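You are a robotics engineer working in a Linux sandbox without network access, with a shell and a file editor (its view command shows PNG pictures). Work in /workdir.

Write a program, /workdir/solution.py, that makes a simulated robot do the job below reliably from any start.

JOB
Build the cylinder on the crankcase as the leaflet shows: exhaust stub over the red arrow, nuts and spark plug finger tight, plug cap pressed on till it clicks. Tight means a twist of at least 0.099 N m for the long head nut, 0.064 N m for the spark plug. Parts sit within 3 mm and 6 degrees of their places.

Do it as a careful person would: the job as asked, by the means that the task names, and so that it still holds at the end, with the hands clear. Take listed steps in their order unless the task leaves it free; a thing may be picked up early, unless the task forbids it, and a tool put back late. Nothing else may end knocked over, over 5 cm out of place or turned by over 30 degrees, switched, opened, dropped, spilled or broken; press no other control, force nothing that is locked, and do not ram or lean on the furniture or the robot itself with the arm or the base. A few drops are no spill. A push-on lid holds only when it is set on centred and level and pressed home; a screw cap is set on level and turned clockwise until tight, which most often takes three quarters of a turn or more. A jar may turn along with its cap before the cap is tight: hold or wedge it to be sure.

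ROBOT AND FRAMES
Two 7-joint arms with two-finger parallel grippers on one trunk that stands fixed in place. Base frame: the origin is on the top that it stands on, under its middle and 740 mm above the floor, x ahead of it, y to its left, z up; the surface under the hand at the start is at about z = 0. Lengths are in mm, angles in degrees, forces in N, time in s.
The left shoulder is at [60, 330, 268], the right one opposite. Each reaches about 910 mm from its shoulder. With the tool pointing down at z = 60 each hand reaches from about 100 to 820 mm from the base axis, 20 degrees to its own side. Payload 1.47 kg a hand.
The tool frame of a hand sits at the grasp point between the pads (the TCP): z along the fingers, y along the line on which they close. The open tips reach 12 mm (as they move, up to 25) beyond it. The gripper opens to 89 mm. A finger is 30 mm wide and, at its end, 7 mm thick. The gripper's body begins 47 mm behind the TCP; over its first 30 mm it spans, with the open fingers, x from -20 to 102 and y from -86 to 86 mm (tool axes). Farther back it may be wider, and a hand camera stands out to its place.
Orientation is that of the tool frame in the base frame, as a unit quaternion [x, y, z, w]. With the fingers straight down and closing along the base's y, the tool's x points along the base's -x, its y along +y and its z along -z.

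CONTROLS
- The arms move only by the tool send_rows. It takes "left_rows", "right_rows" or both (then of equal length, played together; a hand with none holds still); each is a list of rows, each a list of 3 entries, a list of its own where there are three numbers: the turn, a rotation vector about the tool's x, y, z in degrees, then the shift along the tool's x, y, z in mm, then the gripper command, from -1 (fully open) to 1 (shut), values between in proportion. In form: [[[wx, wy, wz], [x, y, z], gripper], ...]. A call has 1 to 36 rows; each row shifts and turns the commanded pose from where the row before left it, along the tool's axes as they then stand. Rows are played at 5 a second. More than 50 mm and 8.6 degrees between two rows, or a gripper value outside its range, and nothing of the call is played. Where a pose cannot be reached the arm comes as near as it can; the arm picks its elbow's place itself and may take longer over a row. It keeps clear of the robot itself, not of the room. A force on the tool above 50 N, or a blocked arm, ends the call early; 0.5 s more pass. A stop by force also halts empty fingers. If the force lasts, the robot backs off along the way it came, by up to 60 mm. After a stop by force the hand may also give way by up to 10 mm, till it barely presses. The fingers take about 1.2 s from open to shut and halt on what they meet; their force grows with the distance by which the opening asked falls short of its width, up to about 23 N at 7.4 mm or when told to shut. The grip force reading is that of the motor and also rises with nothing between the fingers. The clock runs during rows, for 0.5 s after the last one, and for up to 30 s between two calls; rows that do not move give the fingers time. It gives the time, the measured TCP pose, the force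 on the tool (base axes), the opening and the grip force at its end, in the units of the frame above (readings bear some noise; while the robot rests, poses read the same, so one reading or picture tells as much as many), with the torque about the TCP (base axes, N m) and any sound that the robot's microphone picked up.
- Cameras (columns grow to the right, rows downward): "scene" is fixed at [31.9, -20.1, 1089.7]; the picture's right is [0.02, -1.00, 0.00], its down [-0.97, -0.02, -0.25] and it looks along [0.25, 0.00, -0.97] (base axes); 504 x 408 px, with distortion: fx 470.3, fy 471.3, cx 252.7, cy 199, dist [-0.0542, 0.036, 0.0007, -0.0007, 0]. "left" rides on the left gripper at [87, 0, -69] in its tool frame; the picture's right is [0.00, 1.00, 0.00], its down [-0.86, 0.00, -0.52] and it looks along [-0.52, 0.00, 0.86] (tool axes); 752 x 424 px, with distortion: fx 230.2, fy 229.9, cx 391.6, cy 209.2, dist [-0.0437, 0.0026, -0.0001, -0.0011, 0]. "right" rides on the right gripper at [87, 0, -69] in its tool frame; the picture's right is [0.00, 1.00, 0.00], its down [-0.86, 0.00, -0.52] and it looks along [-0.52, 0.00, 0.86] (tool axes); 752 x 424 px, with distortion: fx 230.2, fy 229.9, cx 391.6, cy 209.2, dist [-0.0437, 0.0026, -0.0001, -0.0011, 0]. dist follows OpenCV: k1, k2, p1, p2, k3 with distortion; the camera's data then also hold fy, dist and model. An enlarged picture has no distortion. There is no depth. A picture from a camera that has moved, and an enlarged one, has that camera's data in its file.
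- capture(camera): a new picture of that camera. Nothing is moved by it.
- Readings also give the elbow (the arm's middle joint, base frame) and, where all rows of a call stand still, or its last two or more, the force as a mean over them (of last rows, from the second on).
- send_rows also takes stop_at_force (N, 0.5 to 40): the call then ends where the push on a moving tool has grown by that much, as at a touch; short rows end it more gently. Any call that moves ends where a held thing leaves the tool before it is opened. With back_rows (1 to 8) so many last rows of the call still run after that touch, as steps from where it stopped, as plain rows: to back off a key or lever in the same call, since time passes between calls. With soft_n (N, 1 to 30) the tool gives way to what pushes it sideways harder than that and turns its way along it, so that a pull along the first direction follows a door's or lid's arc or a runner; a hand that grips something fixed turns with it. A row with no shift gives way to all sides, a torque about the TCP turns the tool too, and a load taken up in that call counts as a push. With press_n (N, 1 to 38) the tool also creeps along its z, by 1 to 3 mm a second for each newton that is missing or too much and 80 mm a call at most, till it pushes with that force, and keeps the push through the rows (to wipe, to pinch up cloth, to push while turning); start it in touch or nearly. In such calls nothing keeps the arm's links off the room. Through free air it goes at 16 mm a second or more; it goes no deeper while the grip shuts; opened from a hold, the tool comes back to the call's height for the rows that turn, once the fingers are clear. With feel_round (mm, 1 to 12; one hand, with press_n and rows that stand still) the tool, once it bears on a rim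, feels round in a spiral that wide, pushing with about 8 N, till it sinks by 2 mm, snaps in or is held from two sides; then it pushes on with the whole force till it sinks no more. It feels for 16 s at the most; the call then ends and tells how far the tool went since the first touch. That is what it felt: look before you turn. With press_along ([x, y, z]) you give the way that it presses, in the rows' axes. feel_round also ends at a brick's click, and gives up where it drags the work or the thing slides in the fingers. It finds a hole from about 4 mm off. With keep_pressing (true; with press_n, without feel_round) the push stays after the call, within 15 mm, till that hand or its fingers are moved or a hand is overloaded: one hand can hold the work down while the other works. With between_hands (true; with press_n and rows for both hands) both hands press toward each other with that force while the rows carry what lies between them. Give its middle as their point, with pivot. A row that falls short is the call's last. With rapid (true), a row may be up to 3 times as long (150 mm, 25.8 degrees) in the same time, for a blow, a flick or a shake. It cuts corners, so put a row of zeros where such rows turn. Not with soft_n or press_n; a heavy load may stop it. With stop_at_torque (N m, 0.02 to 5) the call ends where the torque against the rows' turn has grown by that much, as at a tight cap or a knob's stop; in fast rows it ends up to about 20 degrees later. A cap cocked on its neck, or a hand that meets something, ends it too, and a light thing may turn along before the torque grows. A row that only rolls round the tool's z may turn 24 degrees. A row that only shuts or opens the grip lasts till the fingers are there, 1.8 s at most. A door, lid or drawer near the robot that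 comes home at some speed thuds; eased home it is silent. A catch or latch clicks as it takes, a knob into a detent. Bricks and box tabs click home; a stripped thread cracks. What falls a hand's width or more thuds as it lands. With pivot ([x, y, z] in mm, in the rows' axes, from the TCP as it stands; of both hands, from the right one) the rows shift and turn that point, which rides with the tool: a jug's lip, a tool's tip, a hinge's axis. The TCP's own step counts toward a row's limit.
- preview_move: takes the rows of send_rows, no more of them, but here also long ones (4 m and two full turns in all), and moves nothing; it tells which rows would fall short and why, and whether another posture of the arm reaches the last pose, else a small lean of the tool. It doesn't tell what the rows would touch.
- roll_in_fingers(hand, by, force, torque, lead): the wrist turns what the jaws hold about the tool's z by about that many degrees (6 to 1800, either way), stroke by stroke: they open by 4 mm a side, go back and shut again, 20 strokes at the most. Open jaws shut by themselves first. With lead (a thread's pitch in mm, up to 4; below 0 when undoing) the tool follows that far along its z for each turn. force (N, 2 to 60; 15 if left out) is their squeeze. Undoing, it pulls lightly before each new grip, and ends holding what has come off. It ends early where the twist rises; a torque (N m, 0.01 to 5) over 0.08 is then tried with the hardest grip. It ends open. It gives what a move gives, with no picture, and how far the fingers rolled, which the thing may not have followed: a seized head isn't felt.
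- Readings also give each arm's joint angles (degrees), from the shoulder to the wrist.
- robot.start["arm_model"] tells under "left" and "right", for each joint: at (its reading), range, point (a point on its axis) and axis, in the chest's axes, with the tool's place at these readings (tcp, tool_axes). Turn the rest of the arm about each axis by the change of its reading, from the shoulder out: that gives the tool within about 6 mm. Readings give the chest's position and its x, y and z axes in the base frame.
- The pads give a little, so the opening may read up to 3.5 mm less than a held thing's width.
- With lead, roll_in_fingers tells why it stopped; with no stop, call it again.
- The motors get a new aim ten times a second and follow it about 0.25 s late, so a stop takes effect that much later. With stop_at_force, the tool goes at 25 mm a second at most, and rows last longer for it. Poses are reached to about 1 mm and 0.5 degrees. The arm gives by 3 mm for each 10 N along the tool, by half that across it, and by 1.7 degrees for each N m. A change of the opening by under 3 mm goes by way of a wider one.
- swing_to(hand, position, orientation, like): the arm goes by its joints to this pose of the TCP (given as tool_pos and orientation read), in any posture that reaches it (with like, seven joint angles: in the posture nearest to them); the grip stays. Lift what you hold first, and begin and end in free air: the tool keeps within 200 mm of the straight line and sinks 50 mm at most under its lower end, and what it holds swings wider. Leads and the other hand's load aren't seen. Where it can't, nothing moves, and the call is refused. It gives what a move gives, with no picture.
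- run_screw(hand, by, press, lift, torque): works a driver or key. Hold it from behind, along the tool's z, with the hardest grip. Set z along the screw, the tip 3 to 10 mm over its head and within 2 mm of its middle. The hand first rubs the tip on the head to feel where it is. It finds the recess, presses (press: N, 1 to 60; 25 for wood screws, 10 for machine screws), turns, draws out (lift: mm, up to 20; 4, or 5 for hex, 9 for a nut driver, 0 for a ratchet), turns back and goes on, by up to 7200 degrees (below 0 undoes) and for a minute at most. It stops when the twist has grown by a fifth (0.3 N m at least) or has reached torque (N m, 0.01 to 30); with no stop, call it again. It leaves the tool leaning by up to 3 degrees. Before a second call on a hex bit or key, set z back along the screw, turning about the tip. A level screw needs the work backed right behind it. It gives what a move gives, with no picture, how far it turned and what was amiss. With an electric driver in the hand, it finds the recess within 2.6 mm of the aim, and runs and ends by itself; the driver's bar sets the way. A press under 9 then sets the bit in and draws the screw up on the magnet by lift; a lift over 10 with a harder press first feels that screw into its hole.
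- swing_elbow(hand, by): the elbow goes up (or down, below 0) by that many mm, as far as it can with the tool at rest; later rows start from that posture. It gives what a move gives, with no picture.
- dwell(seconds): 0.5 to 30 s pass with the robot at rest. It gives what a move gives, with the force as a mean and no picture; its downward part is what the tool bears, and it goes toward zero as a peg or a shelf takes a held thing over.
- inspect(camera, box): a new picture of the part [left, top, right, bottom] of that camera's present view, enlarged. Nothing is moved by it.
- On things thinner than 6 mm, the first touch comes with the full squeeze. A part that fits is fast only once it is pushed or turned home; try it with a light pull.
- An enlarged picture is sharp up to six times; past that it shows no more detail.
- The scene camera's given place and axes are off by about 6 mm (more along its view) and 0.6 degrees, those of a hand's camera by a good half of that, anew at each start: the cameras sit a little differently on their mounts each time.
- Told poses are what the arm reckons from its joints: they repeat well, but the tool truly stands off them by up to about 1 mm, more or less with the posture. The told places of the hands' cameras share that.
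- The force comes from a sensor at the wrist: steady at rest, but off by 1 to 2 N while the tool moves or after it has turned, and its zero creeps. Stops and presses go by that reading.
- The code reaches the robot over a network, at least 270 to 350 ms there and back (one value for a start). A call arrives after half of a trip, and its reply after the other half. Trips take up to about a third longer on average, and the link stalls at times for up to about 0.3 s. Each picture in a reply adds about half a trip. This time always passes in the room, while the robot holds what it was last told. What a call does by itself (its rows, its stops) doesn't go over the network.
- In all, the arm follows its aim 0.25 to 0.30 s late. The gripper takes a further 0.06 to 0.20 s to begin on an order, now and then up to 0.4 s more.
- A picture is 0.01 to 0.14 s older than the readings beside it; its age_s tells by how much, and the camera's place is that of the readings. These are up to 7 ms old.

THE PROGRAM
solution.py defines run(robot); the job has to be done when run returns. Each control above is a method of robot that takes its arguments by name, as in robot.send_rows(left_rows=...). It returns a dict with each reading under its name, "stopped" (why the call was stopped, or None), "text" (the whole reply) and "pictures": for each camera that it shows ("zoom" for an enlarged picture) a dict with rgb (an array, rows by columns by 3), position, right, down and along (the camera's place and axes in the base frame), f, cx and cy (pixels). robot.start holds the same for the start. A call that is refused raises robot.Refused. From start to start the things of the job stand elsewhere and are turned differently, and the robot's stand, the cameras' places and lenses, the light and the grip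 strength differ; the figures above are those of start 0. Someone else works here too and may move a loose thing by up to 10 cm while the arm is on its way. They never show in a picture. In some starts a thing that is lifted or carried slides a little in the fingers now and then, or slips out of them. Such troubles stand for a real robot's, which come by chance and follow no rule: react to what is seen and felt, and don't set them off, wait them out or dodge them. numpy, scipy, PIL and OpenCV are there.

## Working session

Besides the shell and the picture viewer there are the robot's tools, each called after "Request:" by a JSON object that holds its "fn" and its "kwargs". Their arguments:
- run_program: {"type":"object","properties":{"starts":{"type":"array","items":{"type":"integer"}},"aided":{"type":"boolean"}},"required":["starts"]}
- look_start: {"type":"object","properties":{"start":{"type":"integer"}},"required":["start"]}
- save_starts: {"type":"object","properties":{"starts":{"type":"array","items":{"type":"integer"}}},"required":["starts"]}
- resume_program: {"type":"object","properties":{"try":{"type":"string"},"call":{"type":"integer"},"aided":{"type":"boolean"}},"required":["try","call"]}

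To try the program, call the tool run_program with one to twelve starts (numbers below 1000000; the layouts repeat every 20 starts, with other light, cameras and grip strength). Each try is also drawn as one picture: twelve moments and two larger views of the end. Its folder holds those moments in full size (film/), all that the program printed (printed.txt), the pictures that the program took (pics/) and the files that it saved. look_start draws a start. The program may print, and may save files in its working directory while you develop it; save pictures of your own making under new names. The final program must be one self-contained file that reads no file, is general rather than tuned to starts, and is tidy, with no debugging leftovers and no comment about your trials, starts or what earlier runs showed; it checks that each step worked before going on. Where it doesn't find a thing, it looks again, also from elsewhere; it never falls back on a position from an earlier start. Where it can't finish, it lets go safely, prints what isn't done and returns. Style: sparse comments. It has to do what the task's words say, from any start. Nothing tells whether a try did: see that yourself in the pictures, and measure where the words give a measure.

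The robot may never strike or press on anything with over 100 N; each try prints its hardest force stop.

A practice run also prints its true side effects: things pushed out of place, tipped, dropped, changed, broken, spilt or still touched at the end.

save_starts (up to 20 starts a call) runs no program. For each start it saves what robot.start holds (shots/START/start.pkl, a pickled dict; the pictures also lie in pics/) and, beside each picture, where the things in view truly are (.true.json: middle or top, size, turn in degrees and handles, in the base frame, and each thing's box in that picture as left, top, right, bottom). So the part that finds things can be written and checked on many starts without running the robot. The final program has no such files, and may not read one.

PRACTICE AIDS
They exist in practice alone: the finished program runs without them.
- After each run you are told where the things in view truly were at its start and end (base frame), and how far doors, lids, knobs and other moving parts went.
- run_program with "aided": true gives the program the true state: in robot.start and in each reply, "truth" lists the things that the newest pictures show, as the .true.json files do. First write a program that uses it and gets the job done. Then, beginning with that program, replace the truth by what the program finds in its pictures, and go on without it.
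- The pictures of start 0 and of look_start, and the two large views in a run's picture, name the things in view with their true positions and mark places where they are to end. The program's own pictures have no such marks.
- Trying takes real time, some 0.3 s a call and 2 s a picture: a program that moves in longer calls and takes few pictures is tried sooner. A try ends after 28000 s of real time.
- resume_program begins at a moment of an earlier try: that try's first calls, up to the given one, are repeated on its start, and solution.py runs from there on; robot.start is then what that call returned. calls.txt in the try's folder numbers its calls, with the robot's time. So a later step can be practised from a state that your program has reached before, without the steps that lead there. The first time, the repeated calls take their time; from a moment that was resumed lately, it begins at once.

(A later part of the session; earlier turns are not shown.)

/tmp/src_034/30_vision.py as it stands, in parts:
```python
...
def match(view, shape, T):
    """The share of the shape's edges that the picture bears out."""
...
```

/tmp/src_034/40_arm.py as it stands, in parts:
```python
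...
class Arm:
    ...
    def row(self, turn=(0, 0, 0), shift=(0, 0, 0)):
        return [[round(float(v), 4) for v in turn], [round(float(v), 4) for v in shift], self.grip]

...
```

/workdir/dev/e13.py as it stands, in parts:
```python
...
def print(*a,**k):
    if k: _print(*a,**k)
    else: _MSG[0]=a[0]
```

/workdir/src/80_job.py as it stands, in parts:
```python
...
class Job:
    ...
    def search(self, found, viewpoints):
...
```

```bash
cd /workdir && cat > dev/drops.py <<'E'
import re,glob,sys,numpy as np
def iv(s): return ','.join(str(int(round(float(x)))) for x in s.split())
for d in sorted(glob.glob(f'runs/{sys.argv[1]}_start*')):
    print('\n'+d[-3:],end='')
    for l in open(d+'/out.txt'):
        if m:=re.match(r'\[(\d+) .*?\] DROP (.*?) \d+ \d+ \[(.*?)\]',l): print(f'\n  {m[1]} {m[2]} @{iv(m[3])}',end='')
        elif m:=re.search(r'LIES .*\[(.*?)\] tilt (\d+)',l): print(f' >{iv(m[1])} t{m[2]}',end='')
        elif (m:=re.search(r'RECOVER (.*?);',l)) and m[1]!='DROP': print(' |'+re.sub(r'the |fingers |stopped in row.*:| is| where it was| on their way.*','',m[1])[:26],end='')
        elif m:=re.search(r'RESULT (\w+)',l): print(' '+m[1],end='')
        elif re.search(r'Error|\] time',l): print(' '+l.strip()[-60:],end='')
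E
python3 dev/drops.py 035
```

```text
341
  70 dowel @30,-28,227 >7,-62,28 t90 FAIL
  157 base gasket @-18,304,81 >-17,304,18 t0
  181 base gasket @-17,304,100 >-16,304,18 t0 >0,0,73 t0 ok
  228 barrel @103,115,264 >89,117,43 t0
  243 barrel @29,52,269 >72,188,43 t180 FAIL
342
  68 dowel @29,-29,228 >29,-30,72 t0 ok
  137 base gasket @1,0,220 >0,74,35 t37
  191 base gasket @0,-1,207 >0,0,73 t0 ok
  245 barrel @118,140,128 >108,168,43 t0
  272 barrel @116,137,128 >115,160,43 t0 >-7,0,106 t0 ok
  307 head gasket @85,129,220 >82,118,11 t0 >-16,306,18 t0
  340 head gasket @13,149,220 >16,171,18 t11 >0,0,140 t0 ok
  381 head @-30,-1,234 >-33,151,22 t180 FAIL
343
  186 washer @-40,-295,93
  211 washer @-40,-296,221 >-137,-368,1 t180 >-39,-132,18 t180 >-28,-30,165 t180 ok >-29,-30,165 t180
  370 nut @-29,-28,244 >-29,-31,183 t180 ok
  423 spark plug @-87,-156,118 >-155,-148,10 t90 >11,-150,20 t90 >150,-59,42 t0
  526 spark plug @150,-58,269 >152,-60,42 t0 >0,-3,180 t0 ok
  561 plug cap @1,0,281 >8,-23,192 t0 FAIL
344
  65 dowel @-127,-114,227 >-107,-184,7 t0
  79 dowel @0,-59,217 >118,-110,15 t90 >220,-240,5 t90 >296,-373,6 t90 |dowel not seen >210,-237,6 t90 >294,-357,7 t0 >30,-28,72 t0 ok
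  271 base gasket @3,305,224 >7,306,17 t8
  313 base gasket @44,183,224 >31,248,15 t6 |right arm fell short
  356 barrel @280,345,156 >366,358,48 t89 FAIL
345
  68 dowel @28,-30,228 >26,-28,178 t22 |dowel not seen |dowel not seen |dowel not seen |dowel not seen |dowel not seen |dowel not seen |dowel not seen |dowel not seen |dowel not seen |dowel not on its seat FAIL |dowel not seen
  459 base gasket @0,0,207 >0,2,167 t25 >-2,2,158 t24 ok
  576 barrel @123,190,128 >106,187,43 t0
  592 barrel @1,-30,266 >-5,-8,210 t0 |right arm was held up >-22,-11,210 t0 >-157,-71,33 t180 FAIL
346 |left arm  held thing left 
  80 dowel @-28,-85,228 >-63,-112,17 t0
  98 dowel @2,-59,228 >-15,-82,17 t0 >29,-30,72 t0 ok
  138 base gasket @-1,178,221 >-7,208,11 t0
  196 base gasket @-18,305,100 >0,-1,73 t0 ok
  236 barrel @164,13,266 >160,15,43 t0
  253 barrel @163,38,128 >160,18,43 t0 >-8,-1,106 t0 ok
  289 head gasket @109,305,105 >109,305,18 t0
  304 head gasket @109,305,220 >0,0,140 t0 ok
  336 head @-110,112,237 >-111,146,19 t8
  360 head @-147,132,238 >-126,141,18 t6 >0,0,152 t0 ok
  521 nut @-29,-28,243 >-311,-63,7 t90 FAIL
  570 spark plug @0,-1,268 >0,1,180 t0 ok
350
  68 dowel @29,-30,227 >30,-29,72 t0 ok
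  136 base gasket @0,179,219 >-8,225,11 t0 >-15,305,18 t0
  189 base gasket @-16,305,99 >-19,304,18 t0 >2,0,73 t0 ok
  237 barrel @0,30,266 >32,32,158 t25 FAIL
352 TypeError: 'NoneType' object is not subscriptable
354 |dowel not seen |left arm  held thing left 
  231 washer @-24,-64,222 >-24,-91,11 t0
  290 washer @-39,-130,113 >-28,-29,165 t0 ok
  387 nut @-29,-29,245 >16,-81,20 t0 |missed nut >20,-160,20 t0
  416 nut @-29,-29,245 >-14,-128,20 t111 >121,-69,20 t0 >-29,-30,183 t0 ok
  487 spark plug @-32,-103,270 >-68,-214,20 t90 >222,-300,32 t0
  568 spark plug @212,-259,270 >193,-320,13 t80 >293,-359,32 t0 >1,-2,180 t0 ok
  642 plug cap @0,0,280 >1,-1,204 t0 ok
355 |met something
  217 washer @-41,-295,112 >-40,-263,11 t0
  266 washer @-29,-29,217 >-77,-104,11 t0 >-29,-29,165 t0 ok >-29,-30,165 t0
  374 nut @-29,-30,244 >-29,-29,183 t0 ok
  425 spark plug @0,0,271 >-15,-105,19 t99 >11,-150,42 t0
  488 spark plug @0,0,270 >69,-217,19 t99 >221,-359,32 t0 >1,-1,180 t0 ok
  574 plug cap @80,-202,235 >63,-352,38 t0
  588 plug cap @22,-31,272 >59,-101,38 t0 >1,0,204 t0 ok
358
  194 washer @-29,-30,220 >-22,-108,11 t0 >-41,-130,18 t0
  239 washer @-30,-63,221 >-44,-133,18 t0 >-28,-29,165 t0 ok >29,-29,165 t0
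  321 nut @-30,-28,244 >25,-189,20 t0
  341 nut @16,-136,162 >-27,-30,183 t0 ok
  371 spark plug @1,0,270 >9,12,168 t72 FAIL
359
  197 washer @-31,-171,221 >-22,-203,11 t0 |right arm  held thing left >10,-239,11 t0 >-42,-131,18 t0
  280 washer @-29,-29,217 >-31,-56,23 t180 FAIL
  435 nut @-29,-29,245 >-167,-26,7 t90 |left arm fell short >11,120,17 t90 >151,179,20 t0
  507 nut @151,180,95 >-29,-29,183 t0 ok
  538 spark plug @0,-1,270 >209,-159,9 t99 |no hand can get at spark p |no hand can get at spark p |no hand can get at spark p |no hand can get at spark p |no hand can get at spark p |no hand can get at spark p |no hand can get at spark p |no hand can get at spark p |no hand can get at spark p |no hand can get at spark p FAIL
```

```bash
cd /workdir && ls && ls src dev && wc -l src/*.py && diff -r src /tmp/src_034 && echo same; cat dev/build.py
```

```text
dev
pics
runs
shots
solution.py
src
start0
view
dev:
all.sh
barrels.pkl
base0.py
build.py
debug.py
drift.py
drops.py
dry.py
e1.py
e10.py
e11.py
e12.py
e13.py
e2.py
e3.py
e4.py
e5.py
e6.py
e7.py
e8.py
e9.py
ed.py
exp.py
holds.py
jolt.py
lib.py
limit.py
m.py
mkscene.py
mo0.pkl
mo1.pkl
mock.py
mont.py
mounts.pkl
o.sh
only_survey.py
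plugs.py
probe.pkl
probe.py
rnd.py
scan.py
scene0.pkl
scene1.pkl
scene11.pkl
scene12.pkl
scene13.pkl
scene14.pkl
scene16.pkl
scene17.pkl
scene19.pkl
scene2.pkl
scene3.pkl
scene4.pkl
scene6.pkl
scene7.pkl
scene8.pkl
scene9.pkl
state4.py
t1.py
t10.py
t2.py
t3.py
t4.py
t5.py
t6.py
t7.py
t8.py
t9.py
thr.py
thr2.py
top.py
truth.py
v.py
x8.sh
xbase.py

src:
10_geom.py
20_models.py
30_vision.py
40_arm.py
50_parts.py
60_scene.py
70_plan.py
80_job.py
  242 src/10_geom.py
   71 src/20_models.py
  257 src/30_vision.py
  264 src/40_arm.py
  147 src/50_parts.py
  175 src/60_scene.py
  196 src/70_plan.py
  556 src/80_job.py
 1908 total
same
import sys,glob
# usage: build.py [extra files...]   (no extra = final build)
s=''.join(open(f).read() for f in sorted(glob.glob('/workdir/src/*.py')))
for f in sys.argv[1:]: s+='\n'+open('/workdir/dev/'+f+'.py').read()
compile(s,'solution.py','exec')
open('/workdir/solution.py','w').write(s)
print(len(s.split('\n')),'lines')
```

```bash
cd /workdir && cat src/80_job.py
```

```text
# The job.

PITCH, STROKE, SCRAPE = 1.25, 300, 1.8


class Job:
    def __init__(self, robot):
        self.robot = robot
        self.arms = [Arm(robot, 'left'), Arm(robot, 'right')]
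        self.active, self.scene = self.arms[0], None

    def use(self, arm):
        """One arm works while the other waits, turned to the rear."""
        if arm is not self.active:
            self.rise()
            for mover, T in ((self.active, self.active.beside), (self.active, self.active.behind),
                             (arm, arm.beside), (arm, arm.lookout)):
                mover.swing(T)
            self.active = arm
            self.anchor()

    def anchor(self):
        """The scene takes its place from what the working arm has seen, and its turn from both."""
        cases = [arm.case for arm in self.arms if arm.case is not None]
        if len(cases) == 2:
            self.scene.anchor(placed(between(*cases, 0.5), self.active.case[:3, 3]))

    def rise(self):
        arm = self.active
        if arm.place[2] < 330 or arm.twisted:
            self.travel(arm, hand_down([370, arm.outward * 210, 340], 0))

    def travel(self, arm, goal):
        """An upright hand goes by rows, a leaning one by swings, since rows would twist the arm."""
        self.use(arm)
        if min(tilt_of(arm.aim), tilt_of(goal)) > 158 and not arm.twisted:
            with suppress(OutOfReach):
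                return arm.move(*route(self.scene, arm, goal))
        for joints in route(self.scene, arm, goal, by_joints=True):
            with suppress(self.robot.Refused):
                arm.swing(arm.forward(joints)[0], joints)
        return arm.move(*([goal] if near(arm.aim, goal, 5, 3) else route(self.scene, arm, goal)))

    # Looking.

    def survey(self):
        left, right = self.arms
        right.swing(right.beside)
        right.swing(right.behind)
        left.swing(left.lookout)
        views = []
        for arm in left, right:
            self.use(arm)
            arm.send([arm.row()])
            wide = arm.picture()
            arm.balance = wide.balance = white_balance(wide.rgb)
            self.gauge_camera(arm, self.scene.case if self.scene else self.find_crankcase(arm, wide))
            self.scene = self.scene or Scene(arm.case)
            self.anchor()
            arm.move(*arm.arc(arm.aim, arm.lookout))
            views.append(arm.picture())
            self.scene.leaflet = LEAFLET.at(find_leaflet(views, self.scene.case)).plain()
            self.scene.scan(views[-1], arm.look)
        self.search(lambda: not any(self.scene.missing(kind) > 0 for kind in STEPS), self.viewpoints()[2:])

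    def find_crankcase(self, arm, wide):
        for place in [370, 0, 400], [300, -150, 400], None:
            for point in wide.spots('green', 170, PLATE_TOP, Shape())[:3]:
                guesses = [pose([*point[:2], 0], Z * yaw) for yaw in range(-90, 90, 6)]
                _, T = locate(wide, CRANKCASE, guesses, 64, 4, FLAT, 2)
                T = refine(wide, CRANKCASE, T, FREE)
                if match(wide, CRANKCASE, T) > LIKELY:
                    return pose([*T[:2, 3], 0], Z * heading(T[:3, 0]))
            if place:
                arm.move(hand_down(place, 0))
                wide = arm.picture()
        raise Trouble('the crankcase was not found')

    def gauge_camera(self, arm, case):
        """Looks at the crankcase from three sides, which tells its place and how the camera sits."""
        for turns in (-105, 0, 105), (130, 25, -80), (-130, -25, 80):
            views = []
            for turn in turns:
                T = hand_down(apply(case, 240 * Z), heading(case[:3, 3] - arm.shoulder) + arm.outward * turn)
                arm.move(*arm.arc(arm.aim, T), T, T)
                views.append(arm.look(apply(case, 105 * Z), 95))
            mount, case, miss = calibrate(views, case)
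            if miss < 1.2:
                arm.mount, arm.case = mount, case
                return
        raise Trouble('the views of the crankcase do not agree')

    def relocate(self, arm):
        """The board lies loose, so the crankcase may have been nudged."""
        self.travel(arm, hand_down(apply(arm.case, 280 * Z), heading(arm.case[:3, 3] - arm.shoulder)))
        view, shape = arm.look(apply(arm.case, 105 * Z), 105), PLATE + self.scene.built
        score, T = locate(view, shape, [arm.case @ spin(Z, yaw) for yaw in (0, 3, -3)], 16, 2)
        if score > max(0.3, match(view, shape, arm.case) + 0.1):
            nudge = T @ inv(arm.case)
            for either in self.arms:
                either.case = nudge @ either.case
            self.anchor()

    def viewpoints(self):
        stands = (390, 210, 0), (260, 90, 0), (270, 130, -130), (330, 400, 0), (470, 60, 60)
        arms = sorted(self.arms, key=lambda arm: arm is not self.active)
        views = [[(arm, hand_down([x, arm.outward * y, 400 if k == 0 else 350], arm.outward * facing))
                  for k, (x, y, facing) in enumerate(stands)] for arm in arms]
        return [views[0][0], views[1][0], *views[0][1:], *views[1][1:]]

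    def search(self, found, viewpoints):
        for arm, T in viewpoints:
            if found():
                return
            self.use(arm)
            arm.set_opening(OPEN)
            self.travel(arm, T)
            self.scene.scan(arm.picture(), arm.look)

    def choose(self, kind):
        scene = self.scene
        self.search(lambda: scene.missing(kind) <= 0, self.viewpoints())
        if not scene.loose(kind):
            scene.parts = []
            self.search(lambda: not any(scene.missing(other) > 0 for other in STEPS), self.viewpoints())
        if not scene.loose(kind):
            raise Stuck(f'a {kind.name} was not found')
        part = min(scene.loose(kind), key=lambda p: (p.tries, kind.lies(p.pose), norm(p.centre - self.active.place)))
        part.tries += 1
        return part

    def sight(self, arm, part):
        view = arm.look(part.centre, part.kind.radius + 16)
        view.cover += self.scene.engine
        score, T = self.scene.recognise(view, part.kind, part.centre, part.pose)
        if score < part.kind.likely - 0.05:
            return None
        part.pose = T
        return view, T

    def examine(self, arm, part):
        """Looks at the part from close by, and from a second place where one view leaves doubt."""
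        kind, scene = part.kind, self.scene
        first = last = self.sight(arm, part)
        T = part.pose
        if first and kind is barrel and stub_shows(*first) < 0.5:
            self.travel(arm, hand_down([*part.centre[:2], 300], heading(arm.aim[:3, 0])) @ pose(-40 * X))
            last = self.sight(arm, part)
            part.pose = min((T @ spin(Z, yaw) for yaw in SQUARE), key=lambda U: apart(U, part.pose)[1])
        elif not first or kind.lies(T) or (kind.lying and len(scene.levels(T[:3, 3], 15)) > 1):
            for aside in side_steps(scene, arm):
                with suppress(OutOfReach):
                    self.travel(arm, aside)
                    last = self.sight(arm, part)
                    if last:
                        part.pose = scene.triangulated(kind, *zip(first, last)) if first else part.pose
                        break
        if not last:
            scene.parts.remove(part)
            raise Trouble(f'the {kind.name} is not where it was seen')

    def look_over(self, part):
        """Examines the part from as close above as there is room, each time from another side."""
        x, y = part.centre[:2].clip([280, -420], [520, 420])
        arm = self.active if self.active.outward * y > -200 else self.arms[int(y < 0)]
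        self.use(arm)
        arm.set_opening(OPEN)
        facing = heading([x, y, 0] - arm.shoulder) + 70 * (part.tries % 3 - 1)
        things, hand = self.scene.things(), np.vstack(hand_points(OPEN, 10))
        stands = [hand_down([x, y, height], facing) for height in (150, 200, 260, 330)]
        self.travel(arm, max(stands, key=lambda T: things.clearance(apply(T, hand), 25)))
        self.examine(arm, part)

    def gauge_hold(self, arm):
        """Sees how the part sits in the fingers."""
        kind = arm.load.kind
        arm.check_hold()
        view = arm.look(apply(arm.tool @ arm.held, kind.middle), kind.radius + 8)
        T, axes = arm.tool @ arm.held, pointed(arm.tool, -Z)[:3, :3]
        loose = FREE if kind.large else kind.slack((9, 9, 9, 0.001, 9, 9))
        firm = refine(view, kind.shape, T, loose if kind.large else kind.slack(FLAT), 1.5, axes)
        score = match(view, kind.shape, firm)
        fits = [refine(view, kind.shape, firm, loose, 1.5, axes)]
        if score < SURE:
            centre = apply(T, kind.middle)
            swept = [sweep(view, kind.shape, kind.centred(spin(axes[:, 1], tip) @ T, centre), 12, 1.5, axes.T[::2])
                     for tip in range(-32, 33, 8)]
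            swept.sort(key=lambda found: -found[0])
            fits += [refine(view, kind.shape, U, loose, 2, axes) for _, U in swept[:3]]
        slid, U = best_of((match(view, kind.shape, U) - 0.015 * apart(U, T)[0], U) for U in fits)
        if max(score, slid) > 0.4:
            arm.held = inv(arm.tool) @ (U if slid > score + 0.1 else firm)

    def seen_at(self, arm, kind, seat, play=0):
        """Whether the part shows on its seat, or no more than play above it."""
        goal = arm.case @ seat
        view = arm.look(apply(goal, kind.middle), kind.radius + 12)
        view.cover += self.scene.engine
        slack = kind.slack(FREE if kind.large else (1, 1, 0.001, 0.001, 0.001, 30))
        yaws = range(0, 60, 15) if kind.period == 60 else [0]
        guesses = [goal @ pose(Z * lift, Z * yaw) for yaw in yaws for lift in range(0, play + 1, 2)]
        score, T = locate(view, kind.shape, guesses, 1, 1, slack, 2)
        marks = kind.skin if kind.large else kind.middle[None]
        miss = np.linalg.norm(apply(T, marks) - apply(goal, marks), axis=1).max()
        return score > kind.likely - 0.15 and miss < play + (2.5 if kind.large else 2)

    def check(self, arm, kind, seat, play=0):
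        """Looks at the seat from three sides."""
        place = self.over(kind, seat)
        for turn in -100, 20, 130:
            self.travel(arm, hand_down(place, heading(place - arm.shoulder) + turn))
            if self.seen_at(arm, kind, seat, play):
                return True
        return False

    def seated(self, kind, seat):
        seen = self.seen_at(self.active, kind, seat)
        if kind in THREADS or not seen:
            self.relocate(self.active)
        return seen or self.check(self.active, kind, seat)

    def over(self, kind, seat):
        top = max(self.scene.top, seat[2, 3] + kind.height)
        return apply(self.scene.case, [*seat[:2, 3], top + 45])

    # Taking and putting down.

    def approach(self, part, seat):
        """Ends over the part, with a grasp planned from a close look."""
        examined, changeover = 0, 14
        for _ in range(10):
            try:
                plan = plan_grasp(self.scene, self.arms, self.active, part, seat, changeover)
            except HemmedIn:
                if examined or seat is None:
                    raise
                self.look_over(part)
                examined = 1
                continue
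            arm, hover = plan.arm, plan.way[0]
            if arm is not self.active:
                self.use(arm)
                examined, changeover = 0, 2 * changeover
                continue
            settled = examined > 1 or (examined and near(hover, arm.aim, 100, 50))
            arm.set_opening(plan.grip.opening)
            if not (settled and near(hover, arm.aim, 6, 4)):
                self.scene.failed.append((arm, plan.way[-1], 80))
                self.travel(arm, hover)
                self.scene.failed.pop()
            if settled:
                return plan
            self.examine(arm, part)
            examined += 1
        raise Trouble(f'no grasp was found for the {part.kind.name}')

    def grasp(self, part, plan):
        kind, arm, grip, (hover, above, T) = part.kind, plan.arm, plan.grip, plan.way
        arm.way_out = above, hover
        self.scene.parts.remove(part)
        went = arm.feel(above, force=4) and arm.feel(shifted(T, arm.lag), force=4)
        if not went and apart(arm.tool, T)[0] > (5.5 if kind.lying else 2.5):
            self.scene.failed += [(either, T, 80) for either in self.arms]
            raise Trouble(f'the fingers met something on their way to the {kind.name}')
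        if grip.use == 'scoop':
            # The tips reach farther as they shut, and have to scrape the surface when they get to the part.
            arm.feel(*(shifted(arm.aim, -Z * depth) for depth in range(8)), force=3)
            growth = -T[2, 2] * (tip_reach(grip.width) - tip_reach(grip.opening))
            arm.send(arm.rows(2 * [shifted(arm.aim, Z * (growth - SCRAPE))]))
        elif went and apart(arm.tool, T)[0] > 1:
            arm.feel(shifted(T, arm.lag), force=4)
        arm.open_to(kind.scoop.asked if grip.use == 'scoop' else 0)
        arm.held = inv(arm.tool) @ part.pose
        arm.held[1] = inv(grip.hand)[1]
        arm.held[:3, :3] = inv(grip.hand)[:3, :3]
        if not (kind.pinch.width if grip.use == 'shift' else grip.width) - 2.6 < arm.gap < grip.width + 2.6:
            self.scene.failed.append((arm, T, 25))
            raise Trouble(f'the fingers missed the {kind.name}')
        arm.load, arm.width = part, arm.gap
        arm.release = min(OPEN, round(arm.gap) + 9 * np.sign(grip.opening - grip.width))
        arm.withdraw()
        arm.check_hold()

    def put_down(self, arm, goal):
        part, T = arm.load, goal @ inv(arm.held)
        hover = way_in(T, arm.release)[0]
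        rise = ABOVE_ALL - apply(goal, part.kind.skin)[:, 2].min()
        self.travel(arm, shifted(T, Z * max(rise, hover[2, 3] - T[2, 3])))
        arm.way_out = arm.aim,
        for force in 3, 10:
            if arm.place[2] > T[2, 3] + 6:
                arm.feel(shifted(T, -1.5 * Z), force=force)
        arm.check_hold()
        level = self.scene.levels(goal[:3, 3], 0.7 * part.kind.girth * part.kind.thin).max()
        part.pose = shifted(goal, Z * (level + rise - ABOVE_ALL))
        if part.kind.reversible and tilt_of(goal) > 150:
            part.pose = part.pose @ pose(2 * part.kind.middle, 180 * X)
        self.scene.parts.append(part)
        arm.load, arm.way_out = None, way_in(arm.aim, arm.release)[1::-1]
        arm.open_to(arm.release)
        arm.withdraw()

    def make_room(self, part):
        """Moves the part's nearest neighbour out of the way."""
        gaps = {other: norm(other.centre - part.centre) - other.kind.girth - other.kind.height
                for other in self.scene.parts if other is not part and not other.kind.thin}
        for other in sorted((other for other in gaps if gaps[other] < 60), key=gaps.get):
            try:
                plan = self.approach(other, None)
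            except HemmedIn:
                continue
            self.grasp(other, plan)
            self.put_down(plan.arm, plan.goal)
            return True
        return False

    def take(self, kind, seat):
        """Ends with a part in a hand, held so that it can go on its seat."""
        part = self.choose(kind)
        for _ in range(6):
            try:
                plan = self.approach(part, seat)
            except HemmedIn:
                if any(other.tries < part.tries for other in self.scene.loose(kind)):
                    raise
                if self.make_room(part):
                    continue
                self.scene.margin = max(-1.5, self.scene.margin - 0.8)
                raise
            self.grasp(part, plan)
            if plan.grip.use == 'fit':
                return plan.arm, plan.goal
            self.put_down(plan.arm, plan.goal)
        raise Trouble(f'the {kind.name} would not stand')

    def recover(self):
        """Draws the hand back, and puts down what it holds."""
        arm = self.active
        if arm.load and not arm.holding():
            arm.load = None
        if not arm.load and OPEN * (1 - arm.grip) / 2 < max(arm.gap - 1.5, 1):
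            arm.open_to(arm.gap + 7)
        if arm.way_out:
            arm.feel(*arm.way_out, force=15)
            arm.way_out = ()
        if arm.load:
            part = arm.load
            use = 'shift' if part.kind.lies(part.pose) else 'stand'
            grip = Grip(inv(arm.held), round(arm.width), arm.release, 0, use)
            _, goal = spot_for(self.scene, self.scene.things(), arm, part, grip, self.scene.free_spots(part))
            self.put_down(arm, part.pose if goal is None else goal)

    # Fitting.

    def lower(self, arm, goal):
        """Guides the held part down over its studs, or into its hole, and feels round where it catches."""
        kind = arm.load.kind
        mouth, through, end, force = kind.fitting

        def at(height, offset=0):
            return shifted(placed(goal, [*goal[:2, 3], height]), offset) @ inv(arm.held)

        def foot():
            return (arm.tool @ arm.held)[2, 3]

        top = self.scene.top + 20
        self.travel(arm, at(top))
        for reach in 3, 4, 6:
            self.gauge_hold(arm)
            arm.way_out = at(top),
            arm.feel(at(top - 6), at(mouth + 5), force=force)
            offset = arm.lag
            for _ in range(3):
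                heights = [z for z in mouth + np.arange(2.4, -3, -0.8) if end < z < foot() + 0.5] + [end]
                went = arm.feel(*(at(z, offset) for z in heights), force=force)
                arm.check_hold()
                caught = foot()
                if kind is base_gasket and foot() > through:
                    offset = arm.lag
                    continue
                if kind in THREADS or not (went or foot() < through):
                    arm.push(4, 3, feel_round=reach)
                    arm.check_hold()
                if foot() < through:
                    return arm.feel(at(foot(), arm.lag), force=force) if kind is base_gasket else None
                if foot() > caught - 2:
                    break
                offset = (arm.aim - at(foot()))[:3, 3]
            arm.withdraw()
        raise Trouble(f'the {kind.name} would not go on')

    def square_gasket(self):
        """Shuts the fingers on the sides of the deck, so that a gasket lying on the dowels drops over them."""
        for turn in 0, 90, 0, 90:
            ways = [(arm, way_in(arm.case @ spin(Z, turn + side) @ pinching([-14, 0, DECK + 4], 0, lean, 80), OPEN))
                    for arm in sorted(self.arms, key=lambda other: other is not self.active)
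                    for side in (0, 180) for lean in (50, 58)]
            grip, things = Grip(None, 80, OPEN, 0, 'square'), self.scene.things(engine=False)
            costs = [risk(self.scene, things, arm, grip, way) + 20 * (arm is not self.active) for arm, way in ways]
            if min(costs) < np.inf:
                arm, (hover, above, T) = ways[np.argmin(costs)]
                self.use(arm)
                arm.set_opening(OPEN)
                self.travel(arm, hover)
                arm.way_out = above, hover
                if arm.feel(above, T, force=4):
                    arm.open_to(0)
                    arm.open_to(OPEN)
                arm.withdraw()
                if self.seen_at(arm, base_gasket, base_gasket.seats[0]):
                    return

    def spin_down(self, arm, kind, goal):
        """Runs the part most of the way down its thread, in long strokes."""
        axis, width = pose(goal[:3, 3]), kind.pinch.width
        first = 60 + (150 - arm.wound) % 60
        arm.send(arm.rows([axis @ pose(-Z * share, -Z * first * share) @ inv(axis) @ arm.aim
                           for share in np.linspace(0, 1, int(first / 8) + 2)[1:]]))
        arm.load = None
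        arm.set_opening(width + 8)
        height = max(goal[2, 3] + THREADS[kind].hold + tip_reach(width), arm.aim[2, 3] - 2)
        centred = hand_down([*goal[:2, 3], height], heading(arm.aim[:3, 0]))
        arm.way_out = shifted(centred, 45 * Z),
        back = 60 * round((arm.wound + 150) / 60)
        if not arm.send([arm.row()] + arm.rows([centred], 4) + [arm.row(-Z * back / 13)] * 13):
            raise Trouble(f'the hand could not be centred on the {kind.name}')
        centred = arm.aim
        arm.true_up(1)
        rows = arm.rows([centred])
        for _ in range(THREADS[kind].strokes):
            arm.set_opening(0)
            arm.send(rows + [arm.row()])
            if abs(arm.gap - width) > 2.6:
                raise Trouble(f'the {kind.name} left its thread')
            if not arm.send([arm.row(Z * STROKE / 13, Z * PITCH * STROKE / 360 / 13)] * 13, stop_at_torque=0.09):
                break
            arm.set_opening(width + 8)
            rows = [arm.row(), arm.row(shift=-Z * PITCH * STROKE / 360)] + [arm.row(-Z * STROKE / 13)] * 13

    def tighten(self, arm, kind):
        """Turns the part until the wrist has felt the full twist twice in a row."""
        felt = 0
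        for _ in range(6):
            reply = arm.read(self.robot.roll_in_fingers(hand=arm.side, by=1800, lead=PITCH,
                                                        torque=THREADS[kind].torque))
            arm.aim, arm.way_out = arm.tool, (shifted(arm.tool, 45 * Z),)
            arm.set_opening(arm.gap)
            felt = felt + 1 if 'torque asked' in (reply['stopped'] or '') else 0
            if felt == 2:
                return
        raise Trouble(f'the {kind.name} did not come tight')

    def clicked(self):
        return any(arm.heard_click for arm in self.arms)

    def press_cap(self, arm):
        """Presses on the cap with the fingertips."""
        arm.open_to(0)
        arm.way_out = arm.aim,
        arm.feel(placed(arm.aim, apply(arm.case @ cap.seats[0], Z * (cap.height + tip_reach(0) - 3))), force=4)
        arm.push(12, 25)
        arm.withdraw()
        arm.open_to(40)

    def confirm(self, kind, seat):
        """Fits a part anew if it has left its seat."""
        if not self.seated(kind, seat):
            self.scene.done.remove(kind)
            self.step(kind, seat)

    def fit(self, kind, seat):
        arm, goal = self.take(kind, seat)
        self.lower(arm, goal)
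        if kind in THREADS:
            self.spin_down(arm, kind, goal)
            self.tighten(arm, kind)
            return
        for way in 8, 13:
            if kind is cap and not self.clicked():
                arm.send(arm.rows([shifted(arm.aim, -Z * depth) for depth in (way, way, way, 2)], 1.5))
        arm.load = None
        arm.open_to(kind.pinch.openings[-1])

    def resume(self, kind, seat):
        """After a mishap, goes on with a part that has stayed on its guide; tells whether there is one."""
        self.recover()
        self.relocate(self.active)
        self.scene.awaited = kind.hull.at(shifted(seat, 4 * Z))
        self.search(lambda: self.scene.missing(kind) <= 0, self.viewpoints())
        arm = self.active
        if self.scene.missing(kind) <= 0 or not self.check(arm, kind, seat, play=8):
            return False
        if kind in THREADS:
            arm.open_to(kind.pinch.width + 12)
            arm.way_out = arm.aim,
            hold = apply(arm.case @ seat, Z * (THREADS[kind].hold + tip_reach(kind.pinch.width)))
            if not arm.feel(placed(arm.aim, hold), force=5):
                raise Trouble(f'the fingers met something on their way to the {kind.name}')
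            self.tighten(arm, kind)
        return True

    def finish(self, kind, seat):
        arm = self.active
        arm.way_out = placed(arm.aim, [*arm.aim[:2, 3], self.over(kind, seat)[2]]),
        arm.withdraw()
        if kind is cap and not self.clicked():
            self.press_cap(arm)
            if not self.clicked():
                raise Trouble('the plug cap did not click')
        if kind is base_gasket and not self.seen_at(arm, kind, seat):
            self.square_gasket()
        if not self.seated(kind, seat):
            raise Trouble(f'the {kind.name} is not on its seat')
        self.scene.add(kind, seat)

    def step(self, kind, seat):
        self.scene.margin = MARGIN
        for arm in self.arms:
            arm.heard_click = False
        for attempt in range(12):
            try:
                if kind is nut and not attempt:
                    self.confirm(washer, shifted(seat, -Z * washer.height))
                if not (attempt and self.resume(kind, seat)):
                    self.fit(kind, seat)
                self.finish(kind, seat)
                return
            except (Trouble, self.robot.Refused) as trouble:
                print(f'{trouble}; trying again')
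        raise Stuck(f'the {kind.name} could not be fitted')

    def build(self):
        self.survey()
        for kind in STEPS:
            for seat in kind.seats:
                self.step(kind, seat)


def run(robot):
    job = Job(robot)
    try:
        job.build()
        print('The cylinder is built.')
    except Exception as trouble:
        done = job.scene.done if job.scene else []
        rest = [f'{len(kind.seats) - done.count(kind)} x {kind.name}' for kind in STEPS
                if done.count(kind) < len(kind.seats)]
        print(f'Stopped: {trouble}. Not done: {", ".join(rest)}.')
    try:
        if job.scene:
            job.recover()
            job.rise()
    except (Trouble, robot.Refused) as trouble:
        print(f'The hand could not be drawn back: {trouble}.')
```

```bash
cd /workdir && ls runs | tail -20; cat dev/o.sh; ls runs/*035* 2>/dev/null | head; cat src/50_parts.py
```

```text
034_start328
034_start329
034_start330
034_start332
034_start334
034_start335
034_start336
034_start338
035_start341
035_start342
035_start343
035_start344
035_start345
035_start346
035_start350
035_start352
035_start354
035_start355
035_start358
035_start359
# o.sh start [from [to]] : compact log of the last run of that start
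d=$(ls -d runs/*_start$1 | tail -1); [ -d "runs/$1" ] && d=runs/$1
grep '^\[' $d/out.txt | awk -v a=${2:-0} -v b=${3:-99999} '{n=substr($1,2)+0; if(n>=a&&n<=b)print}' | sed "s/ \+/ /g; s/\[ /[/g; s/send_rows //; s/'stop_at_force': /F/; s/stopped in row //; s/ (left hand)//; s/ (right hand)//; s/ t180.0//g; s/ [0-9.]*s$//; s/'//g; s/TRUE d/T/; s/ y-\?0 t0.0//; s/,//g" | cut -c1-${W:-200}
runs/035_start341:
calls.txt
film
film.png
out.txt
pics
printed.txt
solution.py
state145.pkl
state213.pkl


# The kinds of parts: how each looks, is held and goes on.

Grip = namedtuple('Grip', 'hand width opening cost use')
Pinch = namedtuple('Pinch', 'offset heights width openings turns')
Lying = namedtuple('Lying', 'height tilts station width')
Scoop = namedtuple('Scoop', 'width opening asked leans')
Thread = namedtuple('Thread', 'hold strokes torque')
Fitting = namedtuple('Fitting', 'mouth through end force')


def pinching(point, facing, lean, width, aside=0):
    """The tool pose with the fingertips at the point, shifted aside along their edge."""
    return hand_down(point, facing, lean) @ pose([aside, 0, -tip_reach(width)])


class Kind:
    """fitting gives the heights of the part's foot where it meets its guide, is on it and is let go."""

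    def __init__(self, name, shape, cue, period, places, level, fitting, pinch, lying=None, scoop=None):
        self.name, self.shape, self.cue, self.period = name, shape, cue, period
        self.seats = [pose([x, y, level]) for x, y in places]
        self.fitting, self.pinch, self.lying, self.scoop = fitting, pinch, lying, scoop
        corners = shape.corners()
        self.height = round(corners[:, 2].max() + corners[:, 2].min(), 1)
        self.middle = Z * self.height / 2
        self.girth = np.linalg.norm(corners[:, :2], axis=1).max()
        self.radius = np.linalg.norm(corners - self.middle, axis=1).max()
        self.large, self.thin, self.reversible = self.girth > 30, self.height < 2, self.height < 21
        self.likely = 0.65 if self.thin else 0.45
        section = cv2.approxPolyDP(cv2.convexHull(np.float32(corners[:, :2])), 0.5, True)[:, 0].astype(float)
        self.hull = prism(section, 0, self.height).plain()
        rim = np.vstack([np.linspace(a, b, int(norm(b - a) / 12) + 1, endpoint=False)
                         for a, b in zip(section, np.roll(section, -1, 0))])
        self.skin = np.vstack([np.c_[rim, np.full(len(rim), z)] for z in np.linspace(0, self.height, 4)])

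    def slack(self, slack):
        return slack if self.period else slack[:5] + (0.001,)

    def centred(self, T, centre):
        return placed(T, centre) @ pose(-self.middle)

    def attitudes(self):
        """The ways in which it may rest, as (turns, height of its middle)."""
        period = 90 if self.period == 360 else self.period
        yield [spin(Z, yaw) for yaw in np.arange(0, period or 1, 7.5 if self.large else 15)], self.height / 2
        if self.lying:
            yaws = range(0, 180, 15) if self.reversible else range(0, 360, 10)
            for tilt in self.lying.tilts:
                yield ([spin(Z, yaw) @ spin(X, tilt) for yaw in yaws],
                       self.lying.height + max(0, np.cos(np.radians(tilt))) * self.height / 3)

    def lies(self, T):
        return self.lying is not None and tilt_of(T) > 35

    def grips(self, T):
        """Ways to hold it at T: fit for its seat, to stand it up, only to shift it, or to scoop it up."""
        return [*self.side_grips(T), *self.end_grips(T)] if self.lies(T) else self.standing_grips + self.scoops

    @cached_property
    def standing_grips(self):
        offset, heights, width, openings, turns = self.pinch
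        leans = (0, 20, -20, -30, 35, -37, 45) if self.lying else (0, 10, -10, 20, -20, 28, -28, 38)
        stances = [(lean, 3 * np.sign(lean) + 0.22 * lean, (40 + abs(lean) / 5) * bool(lean)) for lean in leans]
        if not self.large:
            stances += [(0, 9, 18), (0, -9, 18), (0, 12, 25), (0, -12, 25)]
        if self.lying:
            stances += [(15, -9, 55), (-15, 9, 55), (-20, 5, 55), (-24, 0, 55)]
        if self.thin:
            stances += [(30, 14, 55), (-30, -14, 55)]
        grips = []
        for lean, aside, awkward in stances:
            use = 'stand' if abs(lean) > (0 if self.lying else 28) else 'fit'
            for turn, side, height, opening in product(ROUND if lean and self.lying else turns,
                                                       (90, -90) if offset else [0], heights, openings):
                hand = spin(Z, turn) @ pinching([offset, 0, height], side, lean, width, aside)
                cost = awkward + 4 * heights.index(height) + 3 * openings.index(opening) + 8 * (turn not in turns)
                grips.append(Grip(hand, width, opening, cost, use))
        return grips

    @cached_property
    def scoops(self):
        """Only the corners of the fingers get at a thin part that lies flat."""
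        width, opening, _, leans = self.scoop or Scoop(0, 0, 0, ())
        return [Grip(pinching(Z * height, turn, lean, width, 15 * np.sign(lean)), width, opening,
                     70 + 15 * leans.index(lean) + 10 * height, 'scoop')
                for turn, lean, height in product(self.pinch.turns, leans, (0, 1.5))]

    def side_grips(self, T):
        width, station = self.lying.width, self.lying.station - self.height / 2
        for end, depth, spare, slide in product((1, -1), (7.5, 5.5, 4.3), (14, 7), (0, 1, -1, 1.5, -1.5, 2, -2)):
            axis, below = end * T[:3, 2], apply(T, self.middle) - depth * Z
            cost = (7.5 - depth) * 2 + (14 - spare) / 2 + 12 * abs(slide)
            uses = [('shift', lean) for lean in (0, 18, -18, 35)]
            if end > 0 or self.reversible:
                uses += [('stand', lean) for lean in (-20, -25, -30, -35, 50, 60, 67)]
            for use, lean in uses:
                along = station * (use == 'stand' if self.reversible else end)
                along += depth / np.tan(np.radians(2 * abs(lean))) + 4 * slide if lean else 9.5 * slide
                hand = pinching(below + along * axis, heading(axis) + 180 * (lean > 0), lean, width, 15 * np.sign(lean))
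                yield Grip(inv(T) @ hand, width, width + spare, cost + 5 * (lean > 0) + 60 * (use == 'shift'), use)

    def end_grips(self, T):
        """From end to end or, for a short part, from corner to corner."""
        turns = range(0, 360, 18 if self.reversible else 180) if abs(T[2, 2]) < 0.2 else ()
        for turn, lean, spare, slide in product(turns, (0, 20, -20, -30, -37, 35, 50), (14, 7), (0, 1, -1, 1.5)):
            width = round(np.abs(spin(Z, turn)[0, :2]) @ [self.height, self.lying.width])
            aside = 8 * slide if lean == 0 else np.sign(lean) * (3 + 4 * slide) + 0.2 * lean
            overhang = (15 - np.sign(lean) * aside) * np.sin(np.radians(abs(lean)))
            below = apply(T, self.middle) + Z * (1.8 + overhang - self.lying.height)
            hand = pinching(below, heading(T[:3, 2]) + 90 + turn, lean, width, aside)
            cost = 66 + abs(lean) / 5 + (14 - spare) / 2 + 8 * abs(slide) + abs(wrap(turn, 180)) / 6
            if turn % 180 != 90 and overhang < 5:
                yield Grip(inv(T) @ hand, width, width + spare, cost, 'shift')


class Part:
    def __init__(self, kind, T):
        self.kind, self.pose, self.tries = kind, T, 0

    @property
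    def centre(self):
        return apply(self.pose, self.kind.middle)


MIDDLE, SQUARE, ROUND = [(0, 0)], range(0, 360, 90), range(0, 360, 15)
dowel = Kind('dowel', DOWEL, 'dark', 0, STUDS[:2], 65, Fitting(STUD_TOP, 135, 104, 5),
             Pinch(0, (4, 7), 10.8, (24, 17), ROUND), Lying(5.4, [90], 9, 10.8))
base_gasket = Kind('base gasket', BASE_GASKET, 'green', 90, MIDDLE, 72, Fitting(STUD_TOP, 150, 121, 3.5),
                   Pinch(0, (-4.5, -2.8), 80, (OPEN,), SQUARE), scoop=Scoop(80, OPEN, 74, (45, 35, -35)))
barrel = Kind('barrel', BARREL, 'pale', 360, MIDDLE, 73, Fitting(STUD_TOP, 75.5, 71, 12),
              Pinch(30, (44,), 30, (42, 37), SQUARE))
head_gasket = Kind('head gasket', HEAD_GASKET, 'copper', 90, MIDDLE, 139, Fitting(STUD_TOP, 155, 144, 3),
                   Pinch(0, (-4.5, -2.8), 62, (74, 68), SQUARE), scoop=Scoop(31, 20, 31, (15, 25, -15, -25)))
head = Kind('head', HEAD, 'pale', 180, MIDDLE, 140, Fitting(STUD_TOP, 142.5, 138.5, 10),
            Pinch(29, (14.5,), 28, (38, 34), (0, 180)))
washer = Kind('washer', WASHER, 'pale', 0, STUDS, 164, Fitting(STUD_TOP, 172, 168.5, 2.5),
              Pinch(0, (-4, -2.8), 16, (28, 22), ROUND), scoop=Scoop(16, 28, 10, (35, 45, -35)))
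nut = Kind('nut', NUT, 'brass', 60, STUDS, 165.6, Fitting(STUD_TOP, 174.7, 170, 4),
           Pinch(0, (6, 11), 12.8, (27, 20), range(0, 360, 60)), Lying(6.5, [90], 14, 14.8))
plug = Kind('spark plug', PLUG, 'pale', 60, MIDDLE, 141, Fitting(152, 150, 145, 5),
            Pinch(0, (32,), 12, (28, 20), ROUND), Lying(9, [99, 74], 24, 22.5))
cap = Kind('plug cap', CAP, 'red', 0, MIDDLE, 168.5, Fitting(195, 175, 166, 5),
           Pinch(0, (24,), 19.6, (35, 28), ROUND), Lying(10, [90, 68], 31, 19.6))
STEPS = dowel, base_gasket, barrel, head_gasket, head, washer, nut, plug, cap
THREADS = {nut: Thread(11, 6, 0.15), plug: Thread(37, 5, 0.1)}
```

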